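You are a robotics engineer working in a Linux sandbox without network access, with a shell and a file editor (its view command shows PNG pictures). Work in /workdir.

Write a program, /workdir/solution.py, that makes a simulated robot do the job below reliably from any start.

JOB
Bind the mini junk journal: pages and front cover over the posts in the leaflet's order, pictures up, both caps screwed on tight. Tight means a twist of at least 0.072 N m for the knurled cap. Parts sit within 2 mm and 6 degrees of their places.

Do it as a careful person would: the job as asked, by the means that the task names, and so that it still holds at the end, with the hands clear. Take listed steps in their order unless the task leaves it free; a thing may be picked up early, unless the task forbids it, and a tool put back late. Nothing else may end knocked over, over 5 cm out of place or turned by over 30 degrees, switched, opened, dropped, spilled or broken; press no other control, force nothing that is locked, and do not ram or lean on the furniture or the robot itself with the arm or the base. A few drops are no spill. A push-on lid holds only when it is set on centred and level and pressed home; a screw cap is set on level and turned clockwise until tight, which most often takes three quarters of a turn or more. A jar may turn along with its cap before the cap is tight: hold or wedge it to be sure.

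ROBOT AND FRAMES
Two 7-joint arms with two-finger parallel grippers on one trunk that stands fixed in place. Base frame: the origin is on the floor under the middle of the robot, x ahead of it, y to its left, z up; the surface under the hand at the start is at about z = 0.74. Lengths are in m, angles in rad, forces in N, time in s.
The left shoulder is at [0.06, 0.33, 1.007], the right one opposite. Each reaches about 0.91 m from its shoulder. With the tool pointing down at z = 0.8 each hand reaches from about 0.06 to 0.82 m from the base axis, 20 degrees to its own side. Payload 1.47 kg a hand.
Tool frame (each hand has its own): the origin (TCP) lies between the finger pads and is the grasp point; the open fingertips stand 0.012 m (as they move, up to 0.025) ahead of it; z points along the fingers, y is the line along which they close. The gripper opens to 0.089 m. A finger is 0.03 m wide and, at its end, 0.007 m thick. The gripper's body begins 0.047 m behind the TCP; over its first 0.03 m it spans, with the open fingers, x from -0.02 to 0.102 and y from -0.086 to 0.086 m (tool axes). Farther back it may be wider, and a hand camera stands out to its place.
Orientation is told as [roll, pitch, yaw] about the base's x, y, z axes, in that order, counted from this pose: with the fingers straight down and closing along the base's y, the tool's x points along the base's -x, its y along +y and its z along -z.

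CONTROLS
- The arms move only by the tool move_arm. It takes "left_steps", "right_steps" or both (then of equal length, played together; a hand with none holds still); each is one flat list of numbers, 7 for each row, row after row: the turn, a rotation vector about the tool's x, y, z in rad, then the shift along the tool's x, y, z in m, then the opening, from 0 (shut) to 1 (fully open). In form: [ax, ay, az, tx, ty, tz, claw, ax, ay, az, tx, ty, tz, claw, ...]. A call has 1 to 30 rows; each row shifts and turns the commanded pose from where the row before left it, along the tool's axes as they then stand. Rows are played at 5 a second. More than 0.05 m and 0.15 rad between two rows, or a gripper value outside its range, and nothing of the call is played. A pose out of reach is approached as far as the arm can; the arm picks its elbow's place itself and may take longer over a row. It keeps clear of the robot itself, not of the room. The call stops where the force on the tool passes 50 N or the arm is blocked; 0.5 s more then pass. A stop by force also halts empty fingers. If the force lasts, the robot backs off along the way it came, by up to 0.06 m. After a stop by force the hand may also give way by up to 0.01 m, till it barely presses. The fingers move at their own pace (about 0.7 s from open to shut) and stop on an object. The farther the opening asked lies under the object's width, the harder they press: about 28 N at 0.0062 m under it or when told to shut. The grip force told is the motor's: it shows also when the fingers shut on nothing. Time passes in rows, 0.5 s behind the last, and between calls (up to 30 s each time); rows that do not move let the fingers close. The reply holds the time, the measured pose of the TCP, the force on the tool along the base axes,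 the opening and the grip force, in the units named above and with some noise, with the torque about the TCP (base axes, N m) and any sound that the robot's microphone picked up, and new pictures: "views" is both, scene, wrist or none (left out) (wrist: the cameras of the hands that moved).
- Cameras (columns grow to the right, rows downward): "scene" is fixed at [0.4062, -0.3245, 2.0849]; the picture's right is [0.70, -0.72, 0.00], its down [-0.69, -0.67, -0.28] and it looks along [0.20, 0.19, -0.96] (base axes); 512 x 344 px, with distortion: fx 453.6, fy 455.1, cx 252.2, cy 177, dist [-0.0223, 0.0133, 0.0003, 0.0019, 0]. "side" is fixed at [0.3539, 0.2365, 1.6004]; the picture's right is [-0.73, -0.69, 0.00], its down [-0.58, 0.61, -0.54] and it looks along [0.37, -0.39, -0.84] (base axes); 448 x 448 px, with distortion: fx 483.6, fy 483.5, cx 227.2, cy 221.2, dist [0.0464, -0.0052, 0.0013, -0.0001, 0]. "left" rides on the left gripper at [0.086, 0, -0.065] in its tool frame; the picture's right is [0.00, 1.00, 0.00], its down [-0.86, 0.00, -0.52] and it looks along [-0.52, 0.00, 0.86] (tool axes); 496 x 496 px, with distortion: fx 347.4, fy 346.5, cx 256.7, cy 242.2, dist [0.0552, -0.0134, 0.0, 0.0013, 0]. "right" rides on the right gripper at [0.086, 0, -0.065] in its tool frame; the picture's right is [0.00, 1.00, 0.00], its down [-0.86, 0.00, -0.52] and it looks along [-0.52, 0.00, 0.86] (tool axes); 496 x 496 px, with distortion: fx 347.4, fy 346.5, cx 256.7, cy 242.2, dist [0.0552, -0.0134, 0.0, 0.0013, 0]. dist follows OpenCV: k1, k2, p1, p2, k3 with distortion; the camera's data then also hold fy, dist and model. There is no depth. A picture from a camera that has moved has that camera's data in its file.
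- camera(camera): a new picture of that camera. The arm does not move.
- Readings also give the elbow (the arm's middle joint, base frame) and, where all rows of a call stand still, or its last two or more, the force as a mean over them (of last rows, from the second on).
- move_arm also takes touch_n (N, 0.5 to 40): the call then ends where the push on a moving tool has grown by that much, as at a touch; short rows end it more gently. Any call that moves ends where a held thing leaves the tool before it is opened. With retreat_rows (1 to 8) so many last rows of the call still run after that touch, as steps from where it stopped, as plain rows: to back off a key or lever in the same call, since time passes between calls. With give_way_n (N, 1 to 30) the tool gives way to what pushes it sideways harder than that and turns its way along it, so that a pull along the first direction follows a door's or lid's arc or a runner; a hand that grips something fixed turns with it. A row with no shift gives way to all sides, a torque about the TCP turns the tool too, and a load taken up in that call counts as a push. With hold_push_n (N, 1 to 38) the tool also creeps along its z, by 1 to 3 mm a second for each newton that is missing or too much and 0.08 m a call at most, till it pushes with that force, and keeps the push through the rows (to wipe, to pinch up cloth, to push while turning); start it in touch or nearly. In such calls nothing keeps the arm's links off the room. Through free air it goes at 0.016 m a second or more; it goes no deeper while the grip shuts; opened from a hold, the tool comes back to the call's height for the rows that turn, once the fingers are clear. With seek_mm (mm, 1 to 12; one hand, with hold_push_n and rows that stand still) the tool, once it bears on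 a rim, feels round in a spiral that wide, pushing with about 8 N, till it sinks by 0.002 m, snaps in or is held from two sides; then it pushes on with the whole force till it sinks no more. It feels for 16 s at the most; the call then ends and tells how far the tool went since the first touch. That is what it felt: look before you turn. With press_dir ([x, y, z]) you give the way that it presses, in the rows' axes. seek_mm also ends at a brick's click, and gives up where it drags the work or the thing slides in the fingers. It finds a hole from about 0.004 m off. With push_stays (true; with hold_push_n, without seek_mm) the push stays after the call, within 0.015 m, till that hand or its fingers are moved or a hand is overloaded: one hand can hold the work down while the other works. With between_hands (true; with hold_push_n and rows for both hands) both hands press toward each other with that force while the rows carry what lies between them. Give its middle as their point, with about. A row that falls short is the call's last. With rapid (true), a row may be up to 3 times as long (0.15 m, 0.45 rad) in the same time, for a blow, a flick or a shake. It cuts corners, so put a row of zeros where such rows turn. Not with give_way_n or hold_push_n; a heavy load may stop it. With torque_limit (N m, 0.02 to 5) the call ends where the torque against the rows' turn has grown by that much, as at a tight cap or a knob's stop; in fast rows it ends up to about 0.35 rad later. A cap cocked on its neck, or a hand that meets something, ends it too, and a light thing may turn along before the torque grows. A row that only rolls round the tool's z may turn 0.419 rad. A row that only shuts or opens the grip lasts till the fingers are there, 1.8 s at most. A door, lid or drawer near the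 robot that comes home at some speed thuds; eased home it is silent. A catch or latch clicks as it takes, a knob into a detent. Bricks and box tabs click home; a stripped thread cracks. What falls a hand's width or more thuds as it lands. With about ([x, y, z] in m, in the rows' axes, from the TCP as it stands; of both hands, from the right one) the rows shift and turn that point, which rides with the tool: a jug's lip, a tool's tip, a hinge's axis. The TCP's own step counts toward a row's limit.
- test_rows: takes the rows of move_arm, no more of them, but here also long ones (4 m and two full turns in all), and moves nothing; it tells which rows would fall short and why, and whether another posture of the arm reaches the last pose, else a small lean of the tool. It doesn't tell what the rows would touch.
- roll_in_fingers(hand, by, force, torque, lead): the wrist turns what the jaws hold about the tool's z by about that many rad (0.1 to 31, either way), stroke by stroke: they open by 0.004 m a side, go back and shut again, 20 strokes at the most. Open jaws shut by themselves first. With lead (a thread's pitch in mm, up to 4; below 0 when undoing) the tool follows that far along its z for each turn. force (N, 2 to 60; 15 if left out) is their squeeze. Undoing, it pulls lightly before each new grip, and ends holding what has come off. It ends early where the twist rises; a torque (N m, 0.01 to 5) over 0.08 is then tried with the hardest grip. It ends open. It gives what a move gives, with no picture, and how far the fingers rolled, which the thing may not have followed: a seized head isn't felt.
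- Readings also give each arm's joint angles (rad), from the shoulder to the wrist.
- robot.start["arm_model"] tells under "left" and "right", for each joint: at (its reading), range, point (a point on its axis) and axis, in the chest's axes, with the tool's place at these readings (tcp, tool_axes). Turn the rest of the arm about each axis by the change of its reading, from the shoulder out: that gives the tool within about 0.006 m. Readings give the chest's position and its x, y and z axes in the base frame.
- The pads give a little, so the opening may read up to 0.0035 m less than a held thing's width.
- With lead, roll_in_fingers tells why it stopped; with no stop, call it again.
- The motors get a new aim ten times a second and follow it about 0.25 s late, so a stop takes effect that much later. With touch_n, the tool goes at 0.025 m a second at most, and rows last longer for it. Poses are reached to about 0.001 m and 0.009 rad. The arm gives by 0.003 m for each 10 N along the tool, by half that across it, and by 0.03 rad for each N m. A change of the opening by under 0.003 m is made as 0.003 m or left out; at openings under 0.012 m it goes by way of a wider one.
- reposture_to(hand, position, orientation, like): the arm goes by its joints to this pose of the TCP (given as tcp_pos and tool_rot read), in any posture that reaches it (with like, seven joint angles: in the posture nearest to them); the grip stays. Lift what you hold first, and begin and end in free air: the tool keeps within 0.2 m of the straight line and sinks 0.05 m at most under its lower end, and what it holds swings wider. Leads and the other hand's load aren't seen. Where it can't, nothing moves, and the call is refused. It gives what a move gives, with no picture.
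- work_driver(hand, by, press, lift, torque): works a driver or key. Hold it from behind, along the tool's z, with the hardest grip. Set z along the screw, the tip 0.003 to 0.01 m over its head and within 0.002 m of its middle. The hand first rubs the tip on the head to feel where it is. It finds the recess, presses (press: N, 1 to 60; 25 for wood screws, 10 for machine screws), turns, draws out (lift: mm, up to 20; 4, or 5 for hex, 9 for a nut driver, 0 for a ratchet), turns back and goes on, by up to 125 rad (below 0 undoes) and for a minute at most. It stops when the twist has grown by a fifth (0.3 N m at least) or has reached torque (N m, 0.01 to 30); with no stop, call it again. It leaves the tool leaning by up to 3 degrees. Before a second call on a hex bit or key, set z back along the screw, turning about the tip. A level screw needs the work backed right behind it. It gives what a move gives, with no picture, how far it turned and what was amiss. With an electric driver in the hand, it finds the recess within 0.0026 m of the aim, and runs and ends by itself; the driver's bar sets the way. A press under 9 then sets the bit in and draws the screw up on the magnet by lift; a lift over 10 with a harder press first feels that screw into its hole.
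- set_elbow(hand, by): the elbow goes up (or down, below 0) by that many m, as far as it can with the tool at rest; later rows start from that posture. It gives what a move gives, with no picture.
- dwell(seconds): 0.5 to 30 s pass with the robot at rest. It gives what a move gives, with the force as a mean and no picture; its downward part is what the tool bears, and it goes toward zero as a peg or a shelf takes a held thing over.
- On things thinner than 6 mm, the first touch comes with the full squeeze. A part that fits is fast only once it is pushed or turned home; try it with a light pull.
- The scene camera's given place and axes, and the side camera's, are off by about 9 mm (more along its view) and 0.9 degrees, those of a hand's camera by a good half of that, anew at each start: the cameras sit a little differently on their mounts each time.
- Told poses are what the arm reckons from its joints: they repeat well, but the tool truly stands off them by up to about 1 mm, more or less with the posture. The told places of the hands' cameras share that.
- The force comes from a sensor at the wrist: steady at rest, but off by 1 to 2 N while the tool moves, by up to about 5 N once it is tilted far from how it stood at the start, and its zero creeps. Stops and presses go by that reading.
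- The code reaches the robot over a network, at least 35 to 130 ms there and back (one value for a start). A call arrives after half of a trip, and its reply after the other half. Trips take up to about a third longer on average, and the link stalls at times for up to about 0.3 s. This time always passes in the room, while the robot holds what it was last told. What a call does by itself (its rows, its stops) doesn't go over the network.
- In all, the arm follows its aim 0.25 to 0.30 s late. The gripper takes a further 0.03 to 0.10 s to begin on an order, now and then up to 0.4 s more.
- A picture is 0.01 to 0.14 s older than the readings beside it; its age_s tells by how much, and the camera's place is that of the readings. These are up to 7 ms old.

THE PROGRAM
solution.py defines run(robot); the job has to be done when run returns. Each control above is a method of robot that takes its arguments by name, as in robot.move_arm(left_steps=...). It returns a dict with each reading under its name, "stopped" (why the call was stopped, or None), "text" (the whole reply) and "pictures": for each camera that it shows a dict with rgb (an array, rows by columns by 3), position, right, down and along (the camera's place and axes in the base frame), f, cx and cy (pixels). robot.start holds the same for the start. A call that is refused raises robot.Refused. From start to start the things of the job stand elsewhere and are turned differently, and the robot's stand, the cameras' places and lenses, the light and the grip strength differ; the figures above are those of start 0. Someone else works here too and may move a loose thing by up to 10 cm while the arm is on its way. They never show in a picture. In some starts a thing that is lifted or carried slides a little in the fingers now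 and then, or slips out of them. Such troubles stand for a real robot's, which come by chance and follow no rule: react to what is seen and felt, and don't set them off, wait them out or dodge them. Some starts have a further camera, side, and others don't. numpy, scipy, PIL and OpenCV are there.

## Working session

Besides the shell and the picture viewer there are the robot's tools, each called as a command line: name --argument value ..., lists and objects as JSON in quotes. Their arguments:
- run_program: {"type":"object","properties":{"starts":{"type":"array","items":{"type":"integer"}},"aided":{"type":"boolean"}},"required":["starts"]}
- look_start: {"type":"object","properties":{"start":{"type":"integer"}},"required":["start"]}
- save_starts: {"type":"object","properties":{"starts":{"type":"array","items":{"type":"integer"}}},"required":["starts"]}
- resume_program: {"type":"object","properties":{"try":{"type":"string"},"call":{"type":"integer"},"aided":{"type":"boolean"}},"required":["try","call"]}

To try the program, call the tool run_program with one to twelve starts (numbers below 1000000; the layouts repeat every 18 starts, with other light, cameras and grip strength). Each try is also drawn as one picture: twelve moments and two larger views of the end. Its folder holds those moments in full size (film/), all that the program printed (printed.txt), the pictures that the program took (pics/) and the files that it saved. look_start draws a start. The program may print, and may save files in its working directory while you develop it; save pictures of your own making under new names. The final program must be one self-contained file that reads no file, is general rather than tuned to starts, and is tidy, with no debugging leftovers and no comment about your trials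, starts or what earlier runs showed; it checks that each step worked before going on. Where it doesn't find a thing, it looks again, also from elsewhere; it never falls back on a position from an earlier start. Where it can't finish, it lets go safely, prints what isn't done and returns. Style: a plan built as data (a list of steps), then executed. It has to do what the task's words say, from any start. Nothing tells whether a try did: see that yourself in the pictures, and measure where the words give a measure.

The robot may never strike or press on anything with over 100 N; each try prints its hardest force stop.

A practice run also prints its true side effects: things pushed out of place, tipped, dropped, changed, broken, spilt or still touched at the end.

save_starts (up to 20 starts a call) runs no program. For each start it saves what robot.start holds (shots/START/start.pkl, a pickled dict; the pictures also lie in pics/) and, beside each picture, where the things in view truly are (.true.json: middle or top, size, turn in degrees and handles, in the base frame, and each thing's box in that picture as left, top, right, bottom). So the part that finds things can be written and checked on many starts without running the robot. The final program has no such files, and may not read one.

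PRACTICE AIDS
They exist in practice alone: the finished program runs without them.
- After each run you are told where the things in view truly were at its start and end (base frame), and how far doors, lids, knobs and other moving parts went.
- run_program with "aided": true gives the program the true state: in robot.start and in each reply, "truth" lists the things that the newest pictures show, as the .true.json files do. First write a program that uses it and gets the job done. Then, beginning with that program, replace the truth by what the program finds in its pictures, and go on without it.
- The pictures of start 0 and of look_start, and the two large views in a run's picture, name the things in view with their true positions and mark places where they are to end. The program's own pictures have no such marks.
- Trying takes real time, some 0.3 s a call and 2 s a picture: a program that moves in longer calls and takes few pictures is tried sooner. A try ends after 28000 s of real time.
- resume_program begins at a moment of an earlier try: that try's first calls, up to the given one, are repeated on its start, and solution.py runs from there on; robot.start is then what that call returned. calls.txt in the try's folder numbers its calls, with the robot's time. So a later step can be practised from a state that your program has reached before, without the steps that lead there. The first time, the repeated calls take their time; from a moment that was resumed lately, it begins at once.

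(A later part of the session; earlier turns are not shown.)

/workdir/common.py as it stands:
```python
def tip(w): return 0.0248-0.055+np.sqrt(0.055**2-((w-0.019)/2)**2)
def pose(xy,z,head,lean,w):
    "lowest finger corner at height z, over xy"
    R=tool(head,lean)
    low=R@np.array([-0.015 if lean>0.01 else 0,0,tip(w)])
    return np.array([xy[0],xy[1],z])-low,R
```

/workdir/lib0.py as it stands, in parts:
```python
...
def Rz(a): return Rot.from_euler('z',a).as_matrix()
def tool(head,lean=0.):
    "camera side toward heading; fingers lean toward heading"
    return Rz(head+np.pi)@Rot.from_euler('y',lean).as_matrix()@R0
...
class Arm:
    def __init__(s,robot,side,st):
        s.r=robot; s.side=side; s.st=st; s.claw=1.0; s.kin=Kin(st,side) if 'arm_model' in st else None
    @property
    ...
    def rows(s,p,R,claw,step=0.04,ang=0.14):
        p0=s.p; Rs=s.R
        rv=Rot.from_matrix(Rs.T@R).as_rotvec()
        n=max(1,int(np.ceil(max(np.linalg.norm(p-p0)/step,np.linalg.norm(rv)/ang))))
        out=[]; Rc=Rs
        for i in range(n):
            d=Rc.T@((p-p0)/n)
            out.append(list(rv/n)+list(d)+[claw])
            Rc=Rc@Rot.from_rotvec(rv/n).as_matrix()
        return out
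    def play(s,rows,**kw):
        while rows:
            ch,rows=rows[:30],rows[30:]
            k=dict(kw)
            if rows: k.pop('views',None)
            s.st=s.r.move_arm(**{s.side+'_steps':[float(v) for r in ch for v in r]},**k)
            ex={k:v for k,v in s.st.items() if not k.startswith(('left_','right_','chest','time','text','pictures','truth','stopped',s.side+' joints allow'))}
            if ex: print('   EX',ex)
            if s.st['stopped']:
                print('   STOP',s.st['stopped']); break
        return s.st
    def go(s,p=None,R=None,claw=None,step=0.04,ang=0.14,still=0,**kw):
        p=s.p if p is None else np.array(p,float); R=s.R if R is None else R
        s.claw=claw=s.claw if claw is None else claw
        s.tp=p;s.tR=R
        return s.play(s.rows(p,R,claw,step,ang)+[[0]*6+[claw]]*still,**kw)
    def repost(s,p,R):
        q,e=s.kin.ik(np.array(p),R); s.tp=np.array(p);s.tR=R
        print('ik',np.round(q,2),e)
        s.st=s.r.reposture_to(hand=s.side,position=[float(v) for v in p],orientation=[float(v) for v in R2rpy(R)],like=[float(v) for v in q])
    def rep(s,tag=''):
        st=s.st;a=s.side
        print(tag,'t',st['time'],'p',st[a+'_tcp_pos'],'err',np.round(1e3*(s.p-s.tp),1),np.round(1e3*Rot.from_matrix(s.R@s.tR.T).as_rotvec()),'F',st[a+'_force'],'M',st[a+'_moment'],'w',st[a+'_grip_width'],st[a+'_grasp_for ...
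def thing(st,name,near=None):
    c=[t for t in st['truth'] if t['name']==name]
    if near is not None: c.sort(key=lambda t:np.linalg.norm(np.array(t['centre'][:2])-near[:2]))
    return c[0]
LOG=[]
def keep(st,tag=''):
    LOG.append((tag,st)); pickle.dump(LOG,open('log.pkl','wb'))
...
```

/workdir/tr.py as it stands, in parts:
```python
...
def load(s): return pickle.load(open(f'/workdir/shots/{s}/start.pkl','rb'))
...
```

View /workdir/v/a.png

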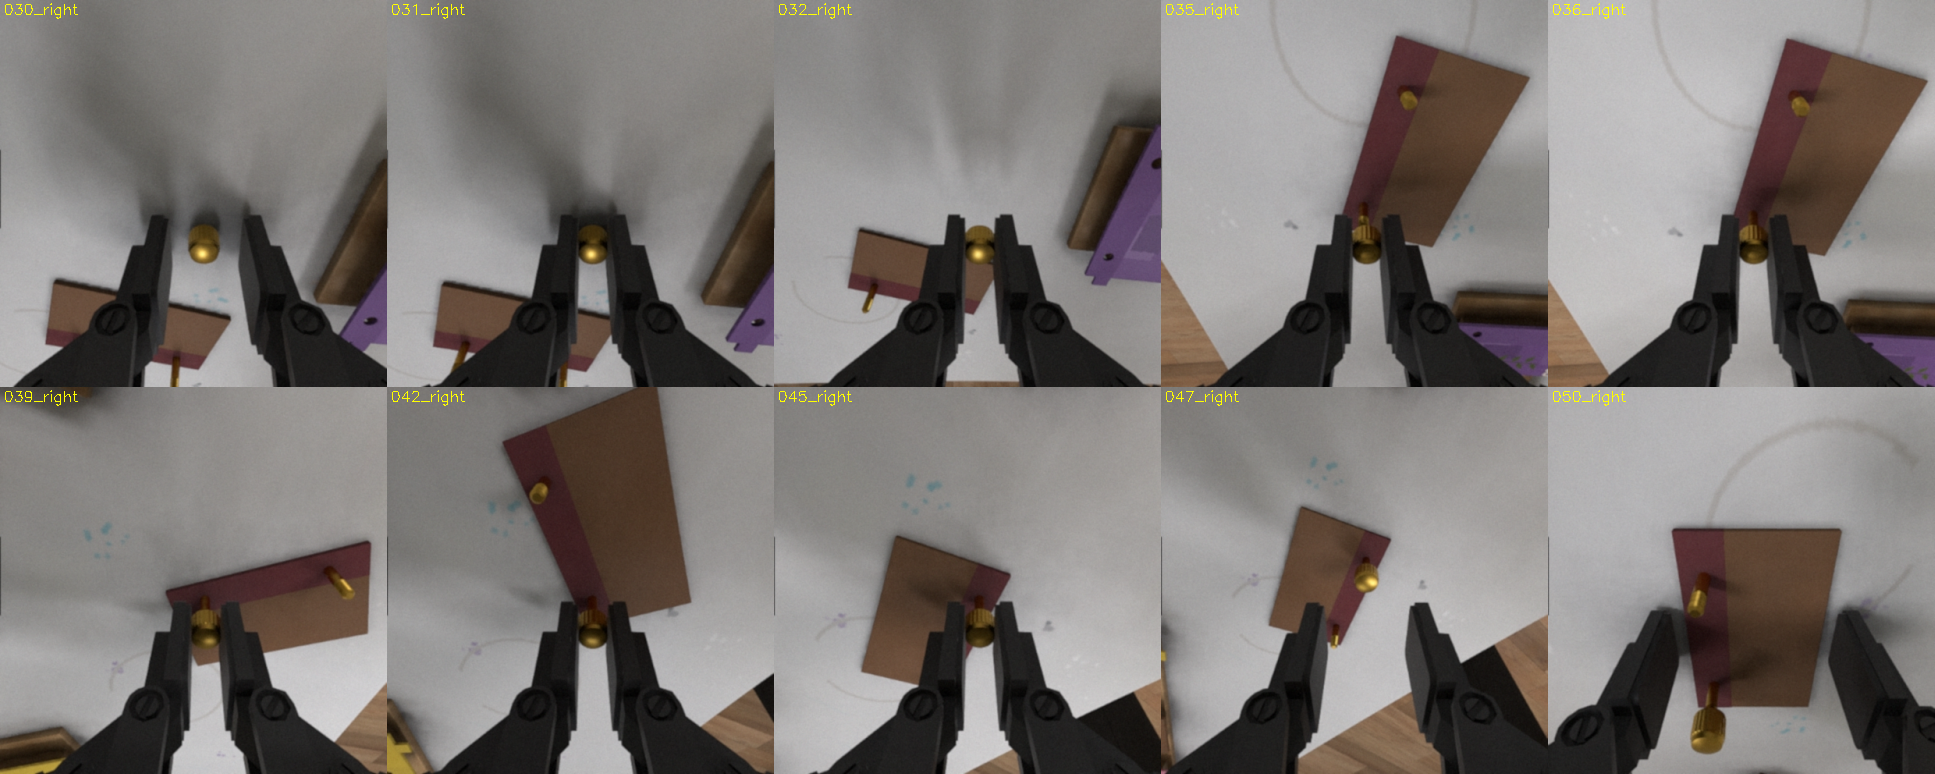

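```bash
cd /workdir; python3 - <<'E'
s=open('lib0.py').read()
s=s.replace("s.r=robot; s.side=side; s.st=st; s.claw=1.0;","s.r=robot; s.side=side; s.st=st; s.claw=1.0; s.ap=s.p; s.aR=s.R; s.n=1;")
s=s.replace("p0=s.p; Rs=s.R","p0=s.ap; Rs=s.aR")
s=s.replace("p=s.p if p is None else np.array(p,float); R=s.R if R is None else R","p=s.ap if p is None else np.array(p,float); R=s.aR if R is None else R")
s=s.replace("        return s.play(s.rows(p,R,claw,step,ang)+[[0]*6+[claw]]*still,**kw)","""        s.play(s.rows(p,R,claw,step,ang)+[[0]*6+[claw]]*still,**kw)
        if s.st['stopped'] or 'hold_push_n' in kw or np.linalg.norm(s.p-p)>0.003: s.ap=s.p;s.aR=s.R;s.n=1
        else:
            s.n+=1;k=max(1/s.n,0.15);s.ap=p+k*(s.p-p);s.aR=Rot.from_rotvec(k*Rot.from_matrix(s.R@R.T).as_rotvec()).as_matrix()@R
        return s.st""")
s=s.replace("like=[float(v) for v in q])","like=[float(v) for v in q]); s.ap=s.tp;s.aR=R;s.n=5")
s=s.replace("print('   STOP',s.st['stopped'])","print('   STOP',s.st['stopped'][:75])")
s=s.replace(",'q',np.round(st[a+'_joint angles'],2))",")")
open('lib0.py','w').write(s)
E
cat > body.py <<'E'
def tr(A,n): return [(t['centre'],t['yaw'],t['tilt']) for t in A.st['truth'] if t['name'].startswith(n)]
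def run(robot):
    T=st=robot.start
    A=Arm(robot,'right',st)
    A.repost([0.55,-0.3,0.95],tool(0,0.3))
    h=-1.6742+np.pi/2-0.015
    p,R=pose((0.7373,-0.4039),0.755,h,0,0.054)
    A.go(p+[0,0,0.04],R,claw=0.072/0.0888,still=1); A.go(p+[0,0,0.0],R,step=0.01,still=1)
    A.go(p,R,claw=0.050/0.0888,still=4)
    A.go(p+[0,0,0.03],R,step=0.01,still=1)
    hb=-0.3275+np.pi/2-0.015
    p0,R=pose((0.6831,-0.1742),0.7625,hb,0,0.054)
    A.go(p0+[0,0,0.02],R,still=1)
    for dx,dy in [(0,0),(1,0),(0,0),(-1,0),(0,0),(0,1),(0,0),(0,-1),(0,0),(1.6,0),(0,0),(-1.6,0),(0,0),(0,1.6),(0,0),(0,-1.6),(0,0),(2.3,0),(0,0),(0,2.3),(0,0)]:
        p=p0+R@[dx*1e-3,dy*1e-3,0]
        A.go(p,R,step=0.004,still=1,views='wrist' if dx==dy==0 else 'none');e=R.T@(A.p-p0)
        if dx==dy==0: keep(A.st,'hover')
        A.go(p-[0,0,0.008],R,step=0.001,touch_n=4);print('try',dx,dy,np.round(e*1e3,1),np.round(R.T@(A.p-p0)*1e3,1),A.st['right_force'])
        A.go(p+[0,0,0.001],R,step=0.004)
    # table picks
    p,R=pose((0.6,-0.3),0.7403,0,0.,0.054)
    A.go(A.ap+[0,0,0.02]);A.go(p+[0,0,0.03],R);A.go(p-[0,0,0.005],R,step=0.002,touch_n=3);A.rep('table')
    for lean,w,push,dz in [(0,.060,0,0),(0,.060,0,-0.001),(0,.060,4,0),(0.4,.06,0,0),(0.4,.06,0,-0.001),(0.4,.06,4,0)]:
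        A.go(claw=0.062/0.0888,still=3);A.go(A.ap+[0,0,0.02],views='wrist');t=tr(A,'blue')[0]
        p,R=pose(np.array(t[0][:2])+[0.003,0],0.740+dz,np.radians(t[1]+90),lean,0.054)
        A.go(p+[0,0,0.02],R,claw=w/0.0888,still=2);A.go(p,R,step=0.004,still=1);A.rep('pre %s %s %s %s'%(lean,w,push,dz))
        A.go(claw=0.050/0.0888,still=4,**({'hold_push_n':push} if push else {}));A.rep('  grip')
        A.go(A.ap+[0,0,0.01],step=0.005,views='wrist');print('   ',A.st['right_grip_width'],tr(A,'blue'))
        A.go(p-[0,0,0.003],R,step=0.002,touch_n=3)
E
cat lib0.py common.py body.py > solution.py
```

```text
(no output)
```

run_program --starts '[0]' --aided true

```text
start 0: the program ran to its end; ended at 173 s after 114 calls; force stops 0; side effects: journal page blue is still touched; picture: runs/007_start0/film.png
truly, at the start (base frame, m): back cover middle [0.683, -0.174, 0.752], turned -20.0 degrees; blue journal page middle [0.733, -0.403, 0.759], turned -97.0 degrees; yellow journal page middle [0.747, -0.015, 0.759], turned -62.0 degrees; green journal page middle [0.722, -0.498, 0.759], turned -97.0 degrees; pink journal page middle [0.658, 0.152, 0.759], turned -62.0 degrees; purple journal page middle [0.745, -0.309, 0.759], turned -97.0 degrees; front cover middle [0.706, 0.07, 0.759], turned -62.0 degrees; knurled cap middle [0.861, 0.005, 0.747], turned -170.0 degrees; knurled cap middle [0.754, -0.213, 0.747], turned -10.0 degrees; drying board middle [0.737, -0.404, 0.749], turned -97.0 degrees; drying board middle [0.706, 0.07, 0.749], turned -62.0 degrees
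truly, at the end (base frame, m): back cover middle [0.683, -0.175, 0.752], turned -20.0 degrees; blue journal page middle [0.596, -0.306, 0.741], turned -89.0 degrees; yellow journal page middle [0.747, -0.015, 0.759], turned -62.0 degrees; green journal page middle [0.722, -0.498, 0.759], turned -97.0 degrees; pink journal page middle [0.658, 0.152, 0.759], turned -62.0 degrees; purple journal page middle [0.745, -0.309, 0.759], turned -97.0 degrees; front cover middle [0.706, 0.07, 0.759], turned -62.0 degrees; knurled cap middle [0.861, 0.005, 0.747], turned -170.0 degrees; knurled cap middle [0.754, -0.213, 0.747], turned -10.0 degrees; drying board middle [0.737, -0.404, 0.749], turned -97.0 degrees; drying board middle [0.706, 0.07, 0.749], turned -62.0 degrees
0.5  4.9] [ 2. -4.  4.] F [0.1, 0.0, 0.0] M [-0.02, 0.03, -0.01] w 0.0544 18.4
pre 0 0.06 0 0 t 113.8 p [0.6002, -0.3008, 0.7619] err [ 0.2  0.2 -0. ] [ 2. -3. -0.] F [0.1, 0.0, -0.1] M [0.0, 0.02, -0.01] w 0.0596 0.0
  grip t 115.9 p [0.6012, -0.3005, 0.7639] err [1.2 0.5 2. ] [-2.  1.  4.] F [0.0, 0.5, 3.1] M [-0.1, 0.02, -0.01] w 0.0504 0.2
    0.05 [([0.597, -0.303, 0.741], -90.0, 0)]
   STOP stopped in row 6 (right hand): the force on the tool changed by as much as 
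pre 0 0.06 0 -0.001 t 124.3 p [0.6003, -0.3027, 0.7607] err [ 0.3  0.3 -0.2] [ 0.  0. -7.] F [0.0, 0.1, 0.0] M [-0.03, 0.01, -0.01] w 0.0592 0.1
  grip t 126.4 p [0.6014, -0.3029, 0.7636] err [1.3 0.  2.7] [ 2. -3. -5.] F [0.4, 0.2, 4.3] M [-0.16, 0.04, -0.01] w 0.05 0.5
    0.0496 [([0.596, -0.306, 0.741], -90.0, 0)]
   STOP stopped in row 5 (right hand): the force on the tool changed by as much as 
pre 0 0.06 4 0 t 136.1 p [0.5991, -0.3061, 0.7616] err [ 0.1 -0.1 -0.3] [-0.  2.  2.] F [-0.3, 0.0, -0.2] M [0.0, -0.03, -0.01] w 0.0616 0.0
  grip t 137.9 p [0.5997, -0.3059, 0.7643] err [0.7 0.1 2.4] [-5. -5.  3.] F [-0.3, 0.4, 3.1] M [0.07, 0.04, 0.0] w 0.05 0.2
    0.0496 [([0.596, -0.306, 0.741], -90.0, 0)]
   STOP stopped in row 6 (right hand): the force on the tool changed by as much as 
pre 0.4 0.06 0 0 t 146.7 p [0.6047, -0.3061, 0.766] err [ 0.4 -0.1 -0.1] [-4.  0. -3.] F [-0.3, 0.7, 0.0] M [-0.08, -0.04, -0.07] w 0.0616 0.1
  grip t 148.4 p [0.6048, -0.306, 0.7662] err [0.4 0.  0.2] [-1. -1. -2.] F [-0.5, 0.9, 2.3] M [-0.06, -0.06, -0.07] w 0.0544 17.6
    0.0544 [([0.596, -0.306, 0.751], -90.0, 0)]
   STOP stopped in row 7 (right hand): the force on the tool changed by as much as 
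pre 0.4 0.06 0 -0.001 t 157.2 p [0.6047, -0.3062, 0.765] err [ 0.4 -0.2 -0.1] [ 3.  5. -2.] F [-0.1, 0.9, 0.1] M [-0.11, -0.03, -0.06] w 0.0592 0.0
  grip t 159.2 p [0.6048, -0.306, 0.7662] err [0.4 0.  1.2] [1. 3. 5.] F [-0.6, 0.8, 2.5] M [-0.13, -0.02, -0.11] w 0.0544 16.6
    0.0544 [([0.596, -0.306, 0.75], -89.0, 0)]
   STOP stopped in row 7 (right hand): the force on the tool changed by as much as 
pre 0.4 0.06 4 0 t 167.7 p [0.6036, -0.3061, 0.7661] err [ 0.3 -0.2  0. ] [-5. -3. -4.] F [-0.3, 1.1, 0.0] M [-0.12, -0.04, -0.09] w 0.0592 0.1
  grip t 169.8 p [0.604, -0.3061, 0.766] err [ 0.7 -0.2 -0.1] [-1. -2. -4.] F [-1.2, 0.9, 3.2] M [-0.16, -0.01, -0.09] w 0.0544 19.3
    0.0544 [([0.596, -0.306, 0.749], -89.0, 0)]
   STOP stopped in row 6 (right hand): the force on the tool changed by as much as
```

```bash
cd /workdir; R=runs/007_start0; grep ^try $R/printed.txt
```

```text
try 0 0 [ 0.1  0.3 -0.1] [-0.2 -0.3  8.5] [0.1, -0.4, 0.2]
try 1 0 [ 1.2 -0.4  0.3] [ 1.2 -0.2  8.5] [-0.1, 0.0, -0.1]
try 0 0 [ 0.3 -0.2 -0.3] [ 0.1 -0.5  8.1] [0.0, -0.1, 0.1]
try -1 0 [-1.1  0.1  0.1] [-1.   0.1  2.1] [0.0, -0.2, -0.2]
try 0 0 [ 0.3 -0.1 -0.1] [0.2 0.  7.5] [0.2, -0.3, 0.0]
try 0 1 [-0.   1.1 -0.4] [-0.   0.9  8.4] [0.0, -0.2, 0.0]
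try 0 0 [ 0.5  0.  -0.1] [0.2 0.  8.2] [0.2, -0.2, 0.1]
try 0 -1 [-0.2 -1.3  0. ] [ 0.7 -1.   8.2] [0.0, -0.2, 0.0]
try 0 0 [ 0.1 -0.5  0.5] [-0.1 -0.5  8.4] [0.3, 0.1, -0.1]
try 1.6 0 [ 2.  -0.5  0.4] [2.2 0.2 1.8] [0.1, -0.2, 0.6]
try 0 0 [ 0.   0.1 -0.1] [-0.7  0.   8.1] [0.2, 0.0, 0.2]
try -1.6 0 [-1.4  0.6  0. ] [-1.7  0.4  7.9] [0.3, -0.1, 0.1]
try 0 0 [-0.3 -0.2  0. ] [-0.1  0.3  1.9] [0.5, 0.0, 0.6]
try 0 1.6 [ 0.3  1.7 -0.5] [-0.1  1.3  2. ] [0.4, 0.2, 0.6]
try 0 0 [0.5 0.6 0.1] [0.7 0.9 1.9] [0.4, 0.0, 0.6]
try 0 -1.6 [-0.1 -2.5  0.3] [ 0.1 -2.1  1.6] [0.6, -0.2, 0.7]
try 0 0 [-0.6 -0.7  0. ] [-1.   0.4  3.2] [0.2, -0.1, 0.5]
try 2.3 0 [ 3.1 -0.3 -0.1] [ 3.4 -0.3  1.8] [0.1, 0.1, 0.7]
try 0 0 [-0.6 -0.2 -0.5] [-0.7 -0.1  8.1] [0.3, -0.1, -0.1]
try 0 2.3 [0.6 2.1 0.1] [0.5 2.7 1.7] [0.2, -0.1, 0.8]
try 0 0 [-0.  -0.4 -0.1] [-0.3 -0.1  3.5] [0.4, 0.0, -0.1]
```

```bash
cd /workdir; cat > body.py <<'E'
def campose(c,head,d,lean,off=(0,0)):
    R=tool(head,lean); cam=np.array(c)-R@np.array([-0.52,0,0.854])*d+Rz(head)@[off[0],off[1],0]
    return cam-R@np.array([0.086,0,-0.065]),R
def snap(arm,tag,*a,**k):
    p,R=campose(*a,**k); r=arm.go(p,R,views='wrist',still=2); LOG.append((tag,r))
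def stretch(arm,p,R):
    d=p-0.247*R[:,2]-arm.kin.S; dz=d@R[:,2]; return np.hypot(np.linalg.norm(d-dz*R[:,2])-0.076,dz)
def run(robot):
    T=st=robot.start; LOG.append(('start',st))
    A=Arm(robot,'right',st); B=Arm(robot,'left',st)
    for arm,y in ((A,-0.36),(B,0.06)):
        R=tool(0,0.62);p=np.array([0.55,y,1.17])-R@[0.086,0,-0.065]
        arm.repost(p,R); LOG.append(('over',arm.go(views='wrist',still=1)))
    TT={'truth':[t for _,s in LOG for t in s['truth']]}
    B.go([0.42,0.3,1.05])
    R=tool(0,1.15);LOG.append(('leaflet',A.go(np.array([0.6,-0.15,1.2])-R@[0.086,0,-0.065],R,views='wrist',still=2)))
    for arm,n in ((A,'purple journal page'),(B,'pink journal page')):
        t=thing(TT,n);c=np.array(t['centre']);h=np.radians(t['yaw']+90)
        p,R=campose(c,h,0.25,0.545);arm.repost(p,R)
        for hh,d,l,off in [(0,.25,.545,(0,0)),(0,.15,.545,(0,0)),(0,.16,.545,(-.05,.045)),(0,.16,.545,(-.05,-.045)),(.8,.16,.4,(0,0)),(-.8,.16,.4,(0,0)),(0,.16,.15,(0,0)),(0,.17,.9,(0,0))]:
            snap(arm,'cal '+n,c,h+hh,d,l,off)
        for t in [thing(TT,k) for k in (['blue journal page','green journal page','back cover'] if arm is A else ['front cover','yellow journal page'])]+[thing(TT,'knurled cap',np.array([.8,-.5 if arm is A else .3]))]:
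            c=np.array(t['centre']);h=np.radians(t['yaw']+90) if t['name'][:4] not in('back','knur') else np.arctan2(*(c-arm.kin.S)[1::-1])
            if stretch(arm,*campose(c,h,0.17,0.545))<0.64: snap(arm,t['name'],c,h,0.17,0.545)
        arm.go([0.42,arm.kin.S[1],1.0],tool(0,0.3))
    pickle.dump(LOG,open('log.pkl','wb'))
E
sed -i "s/print('ik',np.round(q,2),e)/pass/" lib0.py; cat lib0.py common.py body.py > solution.py
```

```text
(no output)
```

run_program --starts '[18,1,2,3,4,5,6,7,8,13,14,17]' --aided true

```text
start 18: the program ran to its end; ended at 72 s after 33 calls; force stops 0; side effects: none; picture: runs/008_start18/film.png
truly, at the start (base frame, m): back cover middle [0.683, -0.174, 0.752], turned -20.0 degrees; blue journal page middle [0.733, -0.403, 0.759], turned -97.0 degrees; yellow journal page middle [0.747, -0.015, 0.759], turned -62.0 degrees; green journal page middle [0.722, -0.498, 0.759], turned -97.0 degrees; pink journal page middle [0.658, 0.152, 0.759], turned -62.0 degrees; purple journal page middle [0.745, -0.309, 0.759], turned -97.0 degrees; front cover middle [0.706, 0.07, 0.759], turned -62.0 degrees; knurled cap middle [0.861, 0.005, 0.747], turned -170.0 degrees; knurled cap middle [0.754, -0.213, 0.747], turned -10.0 degrees; drying board middle [0.706, 0.07, 0.749], turned -62.0 degrees
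truly, at the end (base frame, m): back cover middle [0.683, -0.174, 0.752], turned -20.0 degrees; blue journal page middle [0.733, -0.403, 0.759], turned -97.0 degrees; yellow journal page middle [0.747, -0.015, 0.759], turned -62.0 degrees; green journal page middle [0.722, -0.498, 0.759], turned -97.0 degrees; pink journal page middle [0.658, 0.152, 0.759], turned -62.0 degrees; purple journal page middle [0.745, -0.309, 0.759], turned -97.0 degrees; front cover middle [0.706, 0.07, 0.759], turned -62.0 degrees; knurled cap middle [0.861, 0.005, 0.747], turned -170.0 degrees; knurled cap middle [0.754, -0.213, 0.747], turned -10.0 degrees; drying board middle [0.737, -0.404, 0.749], turned -97.0 degrees

start 1: the program ran to its end; ended at 70 s after 33 calls; force stops 0; side effects: none; picture: runs/008_start1/film.png
truly, at the start (base frame, m): back cover middle [0.716, -0.111, 0.752], turned -108.0 degrees; blue journal page middle [0.679, -0.299, 0.759], turned -89.0 degrees; yellow journal page middle [0.651, -0.014, 0.759], turned -86.0 degrees; green journal page middle [0.68, -0.394, 0.759], turned -89.0 degrees; pink journal page middle [0.637, 0.175, 0.759], turned -86.0 degrees; purple journal page middle [0.678, -0.204, 0.759], turned -89.0 degrees; front cover middle [0.648, 0.081, 0.759], turned -86.0 degrees; knurled cap middle [0.73, 0.123, 0.747], turned -156.0 degrees; knurled cap middle [0.783, -0.175, 0.747], turned 176.0 degrees; drying board middle [0.683, -0.298, 0.749], turned -89.0 degrees; drying board middle [0.648, 0.081, 0.749], turned -86.0 degrees
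truly, at the end (base frame, m): back cover middle [0.716, -0.111, 0.752], turned -108.0 degrees; blue journal page middle [0.679, -0.299, 0.759], turned -89.0 degrees; yellow journal page middle [0.651, -0.014, 0.759], turned -86.0 degrees; green journal page middle [0.68, -0.394, 0.759], turned -89.0 degrees; pink journal page middle [0.637, 0.175, 0.759], turned -86.0 degrees; purple journal page middle [0.678, -0.204, 0.759], turned -89.0 degrees; front cover middle [0.648, 0.081, 0.759], turned -86.0 degrees; knurled cap middle [0.73, 0.123, 0.747], turned -156.0 degrees; knurled cap middle [0.783, -0.175, 0.747], turned 176.0 degrees; drying board middle [0.683, -0.298, 0.749], turned -89.0 degrees; drying board middle [0.648, 0.081, 0.749], turned -86.0 degrees

start 2: the program ran to its end; ended at 73 s after 33 calls; force stops 0; side effects: none; picture: runs/008_start2/film.png
truly, at the start (base frame, m): back cover middle [0.687, -0.065, 0.752], turned -111.0 degrees; blue journal page middle [0.634, -0.293, 0.759], turned -112.0 degrees; yellow journal page middle [0.551, -0.088, 0.759], turned -89.0 degrees; green journal page middle [0.599, -0.382, 0.759], turned -112.0 degrees; pink journal page middle [0.548, 0.102, 0.759], turned -89.0 degrees; purple journal page middle [0.669, -0.205, 0.759], turned -112.0 degrees; front cover middle [0.553, 0.007, 0.759], turned -89.0 degrees; knurled cap middle [0.678, 0.097, 0.747], turned -24.0 degrees; knurled cap middle [0.75, -0.224, 0.747], turned 81.0 degrees; drying board middle [0.553, 0.007, 0.749], turned -89.0 degrees; drying board middle [0.638, -0.295, 0.749], turned -112.0 degrees
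truly, at the end (base frame, m): back cover middle [0.687, -0.065, 0.752], turned -111.0 degrees; blue journal page middle [0.634, -0.293, 0.759], turned -112.0 degrees; yellow journal page middle [0.551, -0.088, 0.759], turned -89.0 degrees; green journal page middle [0.599, -0.382, 0.759], turned -112.0 degrees; pink journal page middle [0.548, 0.102, 0.759], turned -89.0 degrees; purple journal page middle [0.669, -0.205, 0.759], turned -112.0 degrees; front cover middle [0.553, 0.007, 0.759], turned -89.0 degrees; knurled cap middle [0.678, 0.097, 0.747], turned -24.0 degrees; knurled cap middle [0.75, -0.224, 0.747], turned 81.0 degrees; drying board middle [0.638, -0.295, 0.749], turned -112.0 degrees; drying board middle [0.553, 0.007, 0.749], turned -89.0 degrees

start 3: the program ran to its end; ended at 73 s after 33 calls; force stops 0; side effects: none; picture: runs/008_start3/film.png
truly, at the start (base frame, m): back cover middle [0.721, -0.204, 0.752], turned -80.0 degrees; blue journal page middle [0.651, -0.433, 0.759], turned -106.0 degrees; yellow journal page middle [0.632, -0.107, 0.759], turned -69.0 degrees; green journal page middle [0.624, -0.524, 0.759], turned -106.0 degrees; pink journal page middle [0.563, 0.07, 0.759], turned -69.0 degrees; purple journal page middle [0.677, -0.341, 0.759], turned -106.0 degrees; front cover middle [0.601, -0.017, 0.759], turned -69.0 degrees; knurled cap middle [0.717, -0.074, 0.747], turned 175.0 degrees; knurled cap middle [0.807, -0.273, 0.747], turned 175.0 degrees; drying board middle [0.601, -0.017, 0.749], turned -69.0 degrees; drying board middle [0.654, -0.434, 0.749], turned -106.0 degrees
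truly, at the end (base frame, m): back cover middle [0.721, -0.204, 0.752], turned -80.0 degrees; blue journal page middle [0.651, -0.433, 0.759], turned -106.0 degrees; yellow journal page middle [0.632, -0.107, 0.759], turned -69.0 degrees; green journal page middle [0.624, -0.524, 0.759], turned -106.0 degrees; pink journal page middle [0.563, 0.07, 0.759], turned -69.0 degrees; purple journal page middle [0.677, -0.341, 0.759], turned -106.0 degrees; front cover middle [0.601, -0.017, 0.759], turned -69.0 degrees; knurled cap middle [0.717, -0.074, 0.747], turned 175.0 degrees; knurled cap middle [0.807, -0.273, 0.747], turned 175.0 degrees; drying board middle [0.654, -0.434, 0.749], turned -106.0 degrees; drying board middle [0.601, -0.017, 0.749], turned -69.0 degrees

start 4: the program ran to its end; ended at 72 s after 32 calls; force stops 0; side effects: none; picture: runs/008_start4/film.png
truly, at the start (base frame, m): back cover middle [0.728, -0.26, 0.752], turned -100.0 degrees; blue journal page middle [0.673, -0.46, 0.759], turned -86.0 degrees; yellow journal page middle [0.695, -0.156, 0.759], turned -67.0 degrees; green journal page middle [0.679, -0.555, 0.759], turned -86.0 degrees; pink journal page middle [0.621, 0.019, 0.759], turned -67.0 degrees; purple journal page middle [0.667, -0.365, 0.759], turned -86.0 degrees; front cover middle [0.662, -0.067, 0.759], turned -67.0 degrees; knurled cap middle [0.776, -0.058, 0.747], turned 171.0 degrees; knurled cap middle [0.794, -0.362, 0.747], turned 159.0 degrees; drying board middle [0.662, -0.067, 0.749], turned -67.0 degrees; drying board middle [0.677, -0.459, 0.749], turned -86.0 degrees
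truly, at the end (base frame, m): back cover middle [0.728, -0.26, 0.752], turned -100.0 degrees; blue journal page middle [0.673, -0.46, 0.759], turned -86.0 degrees; yellow journal page middle [0.695, -0.156, 0.759], turned -67.0 degrees; green journal page middle [0.679, -0.555, 0.759], turned -86.0 degrees; pink journal page middle [0.621, 0.019, 0.759], turned -67.0 degrees; purple journal page middle [0.667, -0.365, 0.759], turned -86.0 degrees; front cover middle [0.662, -0.067, 0.759], turned -67.0 degrees; knurled cap middle [0.776, -0.058, 0.747], turned 171.0 degrees; knurled cap middle [0.794, -0.362, 0.747], turned 159.0 degrees; drying board middle [0.677, -0.459, 0.749], turned -86.0 degrees; drying board middle [0.662, -0.067, 0.749], turned -67.0 degrees

start 5: the program ran to its end; ended at 72 s after 32 calls; force stops 0; side effects: none; picture: runs/008_start5/film.png
truly, at the start (base frame, m): back cover middle [0.742, -0.214, 0.752], turned -132.0 degrees; blue journal page middle [0.706, -0.475, 0.759], turned -74.0 degrees; yellow journal page middle [0.595, -0.22, 0.759], turned -91.0 degrees; green journal page middle [0.733, -0.567, 0.759], turned -74.0 degrees; pink journal page middle [0.597, -0.03, 0.759], turned -91.0 degrees; purple journal page middle [0.679, -0.384, 0.759], turned -74.0 degrees; front cover middle [0.6, -0.125, 0.759], turned -91.0 degrees; knurled cap middle [0.844, -0.136, 0.747], turned -8.0 degrees; knurled cap middle [0.808, -0.305, 0.747], turned 125.0 degrees; drying board middle [0.709, -0.474, 0.749], turned -74.0 degrees; drying board middle [0.6, -0.125, 0.749], turned -91.0 degrees
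truly, at the end (base frame, m): back cover middle [0.742, -0.214, 0.752], turned -132.0 degrees; blue journal page middle [0.706, -0.475, 0.759], turned -74.0 degrees; yellow journal page middle [0.595, -0.22, 0.759], turned -91.0 degrees; green journal page middle [0.733, -0.567, 0.759], turned -74.0 degrees; pink journal page middle [0.597, -0.03, 0.759], turned -91.0 degrees; purple journal page middle [0.679, -0.384, 0.759], turned -74.0 degrees; front cover middle [0.6, -0.125, 0.759], turned -91.0 degrees; knurled cap middle [0.844, -0.136, 0.747], turned -8.0 degrees; knurled cap middle [0.808, -0.305, 0.747], turned 125.0 degrees; drying board middle [0.6, -0.125, 0.749], turned -91.0 degrees; drying board middle [0.709, -0.474, 0.749], turned -74.0 degrees
   EX {'left hand out of reach, approached as far as the arm can': 'row 3 (row 3: the arm would meet the other arm; short by 0.009 m and 0.0 rad)'}

start 6: the program ran to its end; ended at 74 s after 33 calls; force stops 0; side effects: none; picture: runs/008_start6/film.png
truly, at the start (base frame, m): back cover middle [0.636, -0.07, 0.752], turned -22.0 degrees; blue journal page middle [0.644, -0.306, 0.759], turned -88.0 degrees; yellow journal page middle [0.662, 0.056, 0.759], turned -103.0 degrees; green journal page middle [0.647, -0.401, 0.759], turned -88.0 degrees; pink journal page middle [0.704, 0.242, 0.759], turned -103.0 degrees; purple journal page middle [0.641, -0.212, 0.759], turned -88.0 degrees; front cover middle [0.687, 0.148, 0.759], turned -103.0 degrees; knurled cap middle [0.823, 0.017, 0.747], turned 92.0 degrees; knurled cap middle [0.848, -0.138, 0.747], turned -156.0 degrees; drying board middle [0.648, -0.306, 0.749], turned -88.0 degrees; drying board middle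 [0.687, 0.148, 0.749], turned -103.0 degrees
truly, at the end (base frame, m): back cover middle [0.636, -0.07, 0.752], turned -22.0 degrees; blue journal page middle [0.644, -0.306, 0.759], turned -88.0 degrees; yellow journal page middle [0.662, 0.056, 0.759], turned -103.0 degrees; green journal page middle [0.647, -0.401, 0.759], turned -88.0 degrees; pink journal page middle [0.704, 0.242, 0.759], turned -103.0 degrees; purple journal page middle [0.641, -0.212, 0.759], turned -88.0 degrees; front cover middle [0.687, 0.148, 0.759], turned -103.0 degrees; knurled cap middle [0.823, 0.017, 0.747], turned 92.0 degrees; knurled cap middle [0.848, -0.138, 0.747], turned -156.0 degrees; drying board middle [0.648, -0.306, 0.749], turned -88.0 degrees; drying board middle [0.687, 0.148, 0.749], turned -103.0 degrees
   EX {'right hand out of reach, approached as far as the arm can': 'row 5 (row 5: the arm is stretched; short by 0.035 m and 0.035 rad)'}

start 7: the program ran to its end; ended at 72 s after 33 calls; force stops 0; side effects: none; picture: runs/008_start7/film.png
truly, at the start (base frame, m): back cover middle [0.712, -0.059, 0.752], turned 135.0 degrees; blue journal page middle [0.64, -0.285, 0.759], turned -66.0 degrees; yellow journal page middle [0.706, 0.054, 0.759], turned -84.0 degrees; green journal page middle [0.678, -0.372, 0.759], turned -66.0 degrees; pink journal page middle [0.686, 0.243, 0.759], turned -84.0 degrees; purple journal page middle [0.602, -0.198, 0.759], turned -66.0 degrees; front cover middle [0.7, 0.149, 0.759], turned -84.0 degrees; knurled cap middle [0.822, 0.08, 0.747], turned -145.0 degrees; knurled cap middle [0.809, -0.153, 0.747], turned 44.0 degrees; drying board middle [0.643, -0.283, 0.749], turned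 -66.0 degrees; drying board middle [0.7, 0.149, 0.749], turned -84.0 degrees
truly, at the end (base frame, m): back cover middle [0.712, -0.059, 0.752], turned 135.0 degrees; blue journal page middle [0.64, -0.285, 0.759], turned -66.0 degrees; yellow journal page middle [0.706, 0.054, 0.759], turned -84.0 degrees; green journal page middle [0.678, -0.372, 0.759], turned -66.0 degrees; pink journal page middle [0.686, 0.243, 0.759], turned -84.0 degrees; purple journal page middle [0.602, -0.198, 0.759], turned -66.0 degrees; front cover middle [0.7, 0.149, 0.759], turned -84.0 degrees; knurled cap middle [0.822, 0.08, 0.747], turned -145.0 degrees; knurled cap middle [0.809, -0.153, 0.747], turned 44.0 degrees; drying board middle [0.643, -0.283, 0.749], turned -66.0 degrees; drying board middle [0.7, 0.149, 0.749], turned -84.0 degrees

start 8: the program ran to its end; ended at 72 s after 33 calls; force stops 0; side effects: none; picture: runs/008_start8/film.png
truly, at the start (base frame, m): back cover middle [0.737, -0.204, 0.752], turned -175.0 degrees; blue journal page middle [0.618, -0.437, 0.759], turned -56.0 degrees; yellow journal page middle [0.67, -0.087, 0.759], turned -79.0 degrees; green journal page middle [0.671, -0.515, 0.759], turned -56.0 degrees; pink journal page middle [0.633, 0.099, 0.759], turned -79.0 degrees; purple journal page middle [0.564, -0.358, 0.759], turned -56.0 degrees; front cover middle [0.655, 0.007, 0.759], turned -79.0 degrees; knurled cap middle [0.76, -0.115, 0.747], turned 171.0 degrees; knurled cap middle [0.779, -0.383, 0.747], turned 141.0 degrees; drying board middle [0.655, 0.007, 0.749], turned -79.0 degrees; drying board middle [0.621, -0.434, 0.749], turned -56.0 degrees
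truly, at the end (base frame, m): back cover middle [0.737, -0.204, 0.752], turned -175.0 degrees; blue journal page middle [0.618, -0.437, 0.759], turned -56.0 degrees; yellow journal page middle [0.67, -0.087, 0.759], turned -79.0 degrees; green journal page middle [0.671, -0.515, 0.759], turned -56.0 degrees; pink journal page middle [0.633, 0.099, 0.759], turned -79.0 degrees; purple journal page middle [0.564, -0.358, 0.759], turned -56.0 degrees; front cover middle [0.655, 0.007, 0.759], turned -79.0 degrees; knurled cap middle [0.76, -0.115, 0.747], turned 171.0 degrees; knurled cap middle [0.779, -0.383, 0.747], turned 141.0 degrees; drying board middle [0.621, -0.434, 0.749], turned -56.0 degrees

start 13: the program ran to its end; ended at 71 s after 33 calls; force stops 0; side effects: none; picture: runs/008_start13/film.png
truly, at the start (base frame, m): back cover middle [0.749, -0.214, 0.752], turned 25.0 degrees; blue journal page middle [0.601, -0.393, 0.759], turned -92.0 degrees; yellow journal page middle [0.604, -0.038, 0.759], turned -113.0 degrees; green journal page middle [0.599, -0.488, 0.759], turned -92.0 degrees; pink journal page middle [0.68, 0.136, 0.759], turned -113.0 degrees; purple journal page middle [0.604, -0.298, 0.759], turned -92.0 degrees; front cover middle [0.645, 0.047, 0.759], turned -113.0 degrees; knurled cap middle [0.659, -0.184, 0.747], turned -177.0 degrees; knurled cap middle [0.73, -0.394, 0.747], turned -164.0 degrees; drying board middle [0.645, 0.047, 0.749], turned -113.0 degrees; drying board middle [0.605, -0.393, 0.749], turned -92.0 degrees
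truly, at the end (base frame, m): back cover middle [0.749, -0.214, 0.752], turned 25.0 degrees; blue journal page middle [0.601, -0.393, 0.759], turned -92.0 degrees; yellow journal page middle [0.604, -0.038, 0.759], turned -113.0 degrees; green journal page middle [0.599, -0.488, 0.759], turned -92.0 degrees; pink journal page middle [0.68, 0.136, 0.759], turned -113.0 degrees; purple journal page middle [0.604, -0.298, 0.759], turned -92.0 degrees; front cover middle [0.645, 0.047, 0.759], turned -113.0 degrees; knurled cap middle [0.659, -0.184, 0.747], turned -177.0 degrees; knurled cap middle [0.73, -0.394, 0.747], turned -164.0 degrees; drying board middle [0.605, -0.393, 0.749], turned -92.0 degrees; drying board middle [0.645, 0.047, 0.749], turned -113.0 degrees
   EX {'right hand out of reach, approached as far as the arm can': 'row 11 (row 11: joint 7 at its end (1 is at the shoulder); short by 0.002 m and 0.052 rad)'}

start 14: the program ran to its end; ended at 73 s after 33 calls; force stops 0; side effects: none; picture: runs/008_start14/film.png
truly, at the start (base frame, m): back cover middle [0.721, -0.06, 0.752], turned -97.0 degrees; blue journal page middle [0.617, -0.255, 0.759], turned -63.0 degrees; yellow journal page middle [0.551, 0.079, 0.759], turned -105.0 degrees; green journal page middle [0.66, -0.34, 0.759], turned -63.0 degrees; pink journal page middle [0.599, 0.263, 0.759], turned -105.0 degrees; purple journal page middle [0.575, -0.17, 0.759], turned -63.0 degrees; front cover middle [0.578, 0.17, 0.759], turned -105.0 degrees; knurled cap middle [0.761, 0.066, 0.747], turned -160.0 degrees; knurled cap middle [0.765, -0.254, 0.747], turned 9.0 degrees; drying board middle [0.578, 0.17, 0.749], turned -105.0 degrees; drying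 board middle [0.621, -0.253, 0.749], turned -63.0 degrees
truly, at the end (base frame, m): back cover middle [0.721, -0.06, 0.752], turned -97.0 degrees; blue journal page middle [0.617, -0.255, 0.759], turned -63.0 degrees; yellow journal page middle [0.551, 0.079, 0.759], turned -105.0 degrees; green journal page middle [0.66, -0.34, 0.759], turned -63.0 degrees; pink journal page middle [0.599, 0.263, 0.759], turned -105.0 degrees; purple journal page middle [0.575, -0.17, 0.759], turned -63.0 degrees; front cover middle [0.578, 0.17, 0.759], turned -105.0 degrees; knurled cap middle [0.761, 0.066, 0.747], turned -160.0 degrees; knurled cap middle [0.765, -0.254, 0.747], turned 9.0 degrees; drying board middle [0.621, -0.253, 0.749], turned -63.0 degrees; drying board middle [0.578, 0.17, 0.749], turned -105.0 degrees
   EX {'left hand out of reach, approached as far as the arm can': 'row 11 (row 11: joint 7 at its end (1 is at the shoulder); short by 0.003 m and 0.105 rad)'}

start 17: the program ran to its end; ended at 69 s after 32 calls; force stops 0; side effects: none; picture: runs/008_start17/film.png
truly, at the start (base frame, m): back cover middle [0.729, -0.228, 0.752], turned -83.0 degrees; blue journal page middle [0.727, -0.466, 0.759], turned -100.0 degrees; yellow journal page middle [0.66, -0.066, 0.759], turned -94.0 degrees; green journal page middle [0.711, -0.559, 0.759], turned -100.0 degrees; pink journal page middle [0.674, 0.124, 0.759], turned -94.0 degrees; purple journal page middle [0.743, -0.372, 0.759], turned -100.0 degrees; front cover middle [0.67, 0.029, 0.759], turned -94.0 degrees; knurled cap middle [0.859, -0.071, 0.747], turned -176.0 degrees; knurled cap middle [0.827, -0.39, 0.747], turned 156.0 degrees; drying board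 middle [0.731, -0.466, 0.749], turned -100.0 degrees; drying board middle [0.67, 0.029, 0.749], turned -94.0 degrees
truly, at the end (base frame, m): back cover middle [0.729, -0.228, 0.752], turned -83.0 degrees; blue journal page middle [0.727, -0.466, 0.759], turned -100.0 degrees; yellow journal page middle [0.66, -0.066, 0.759], turned -94.0 degrees; green journal page middle [0.711, -0.559, 0.759], turned -100.0 degrees; pink journal page middle [0.674, 0.124, 0.759], turned -94.0 degrees; purple journal page middle [0.743, -0.372, 0.759], turned -100.0 degrees; front cover middle [0.67, 0.029, 0.759], turned -94.0 degrees; knurled cap middle [0.859, -0.071, 0.747], turned -176.0 degrees; knurled cap middle [0.827, -0.39, 0.747], turned 156.0 degrees; drying board middle [0.731, -0.466, 0.749], turned -100.0 degrees
```

```bash
cd /workdir; python3 - <<'E'
import pickle,cv2,numpy as np
ims=[]
for s in [18,2,5,7,13,17]:
    L=pickle.load(open(f'runs/008_start{s}/log.pkl','rb'))
    for i in (2,1,3): ims.append(cv2.resize(list(L[i][1]['pictures'].values())[0]['rgb'][...,::-1],(330,330),interpolation=cv2.INTER_AREA))
cv2.imwrite('v/a.png',np.vstack([np.hstack(ims[i:i+6]) for i in range(0,18,6)]))
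E
```

```text
(no output)
```

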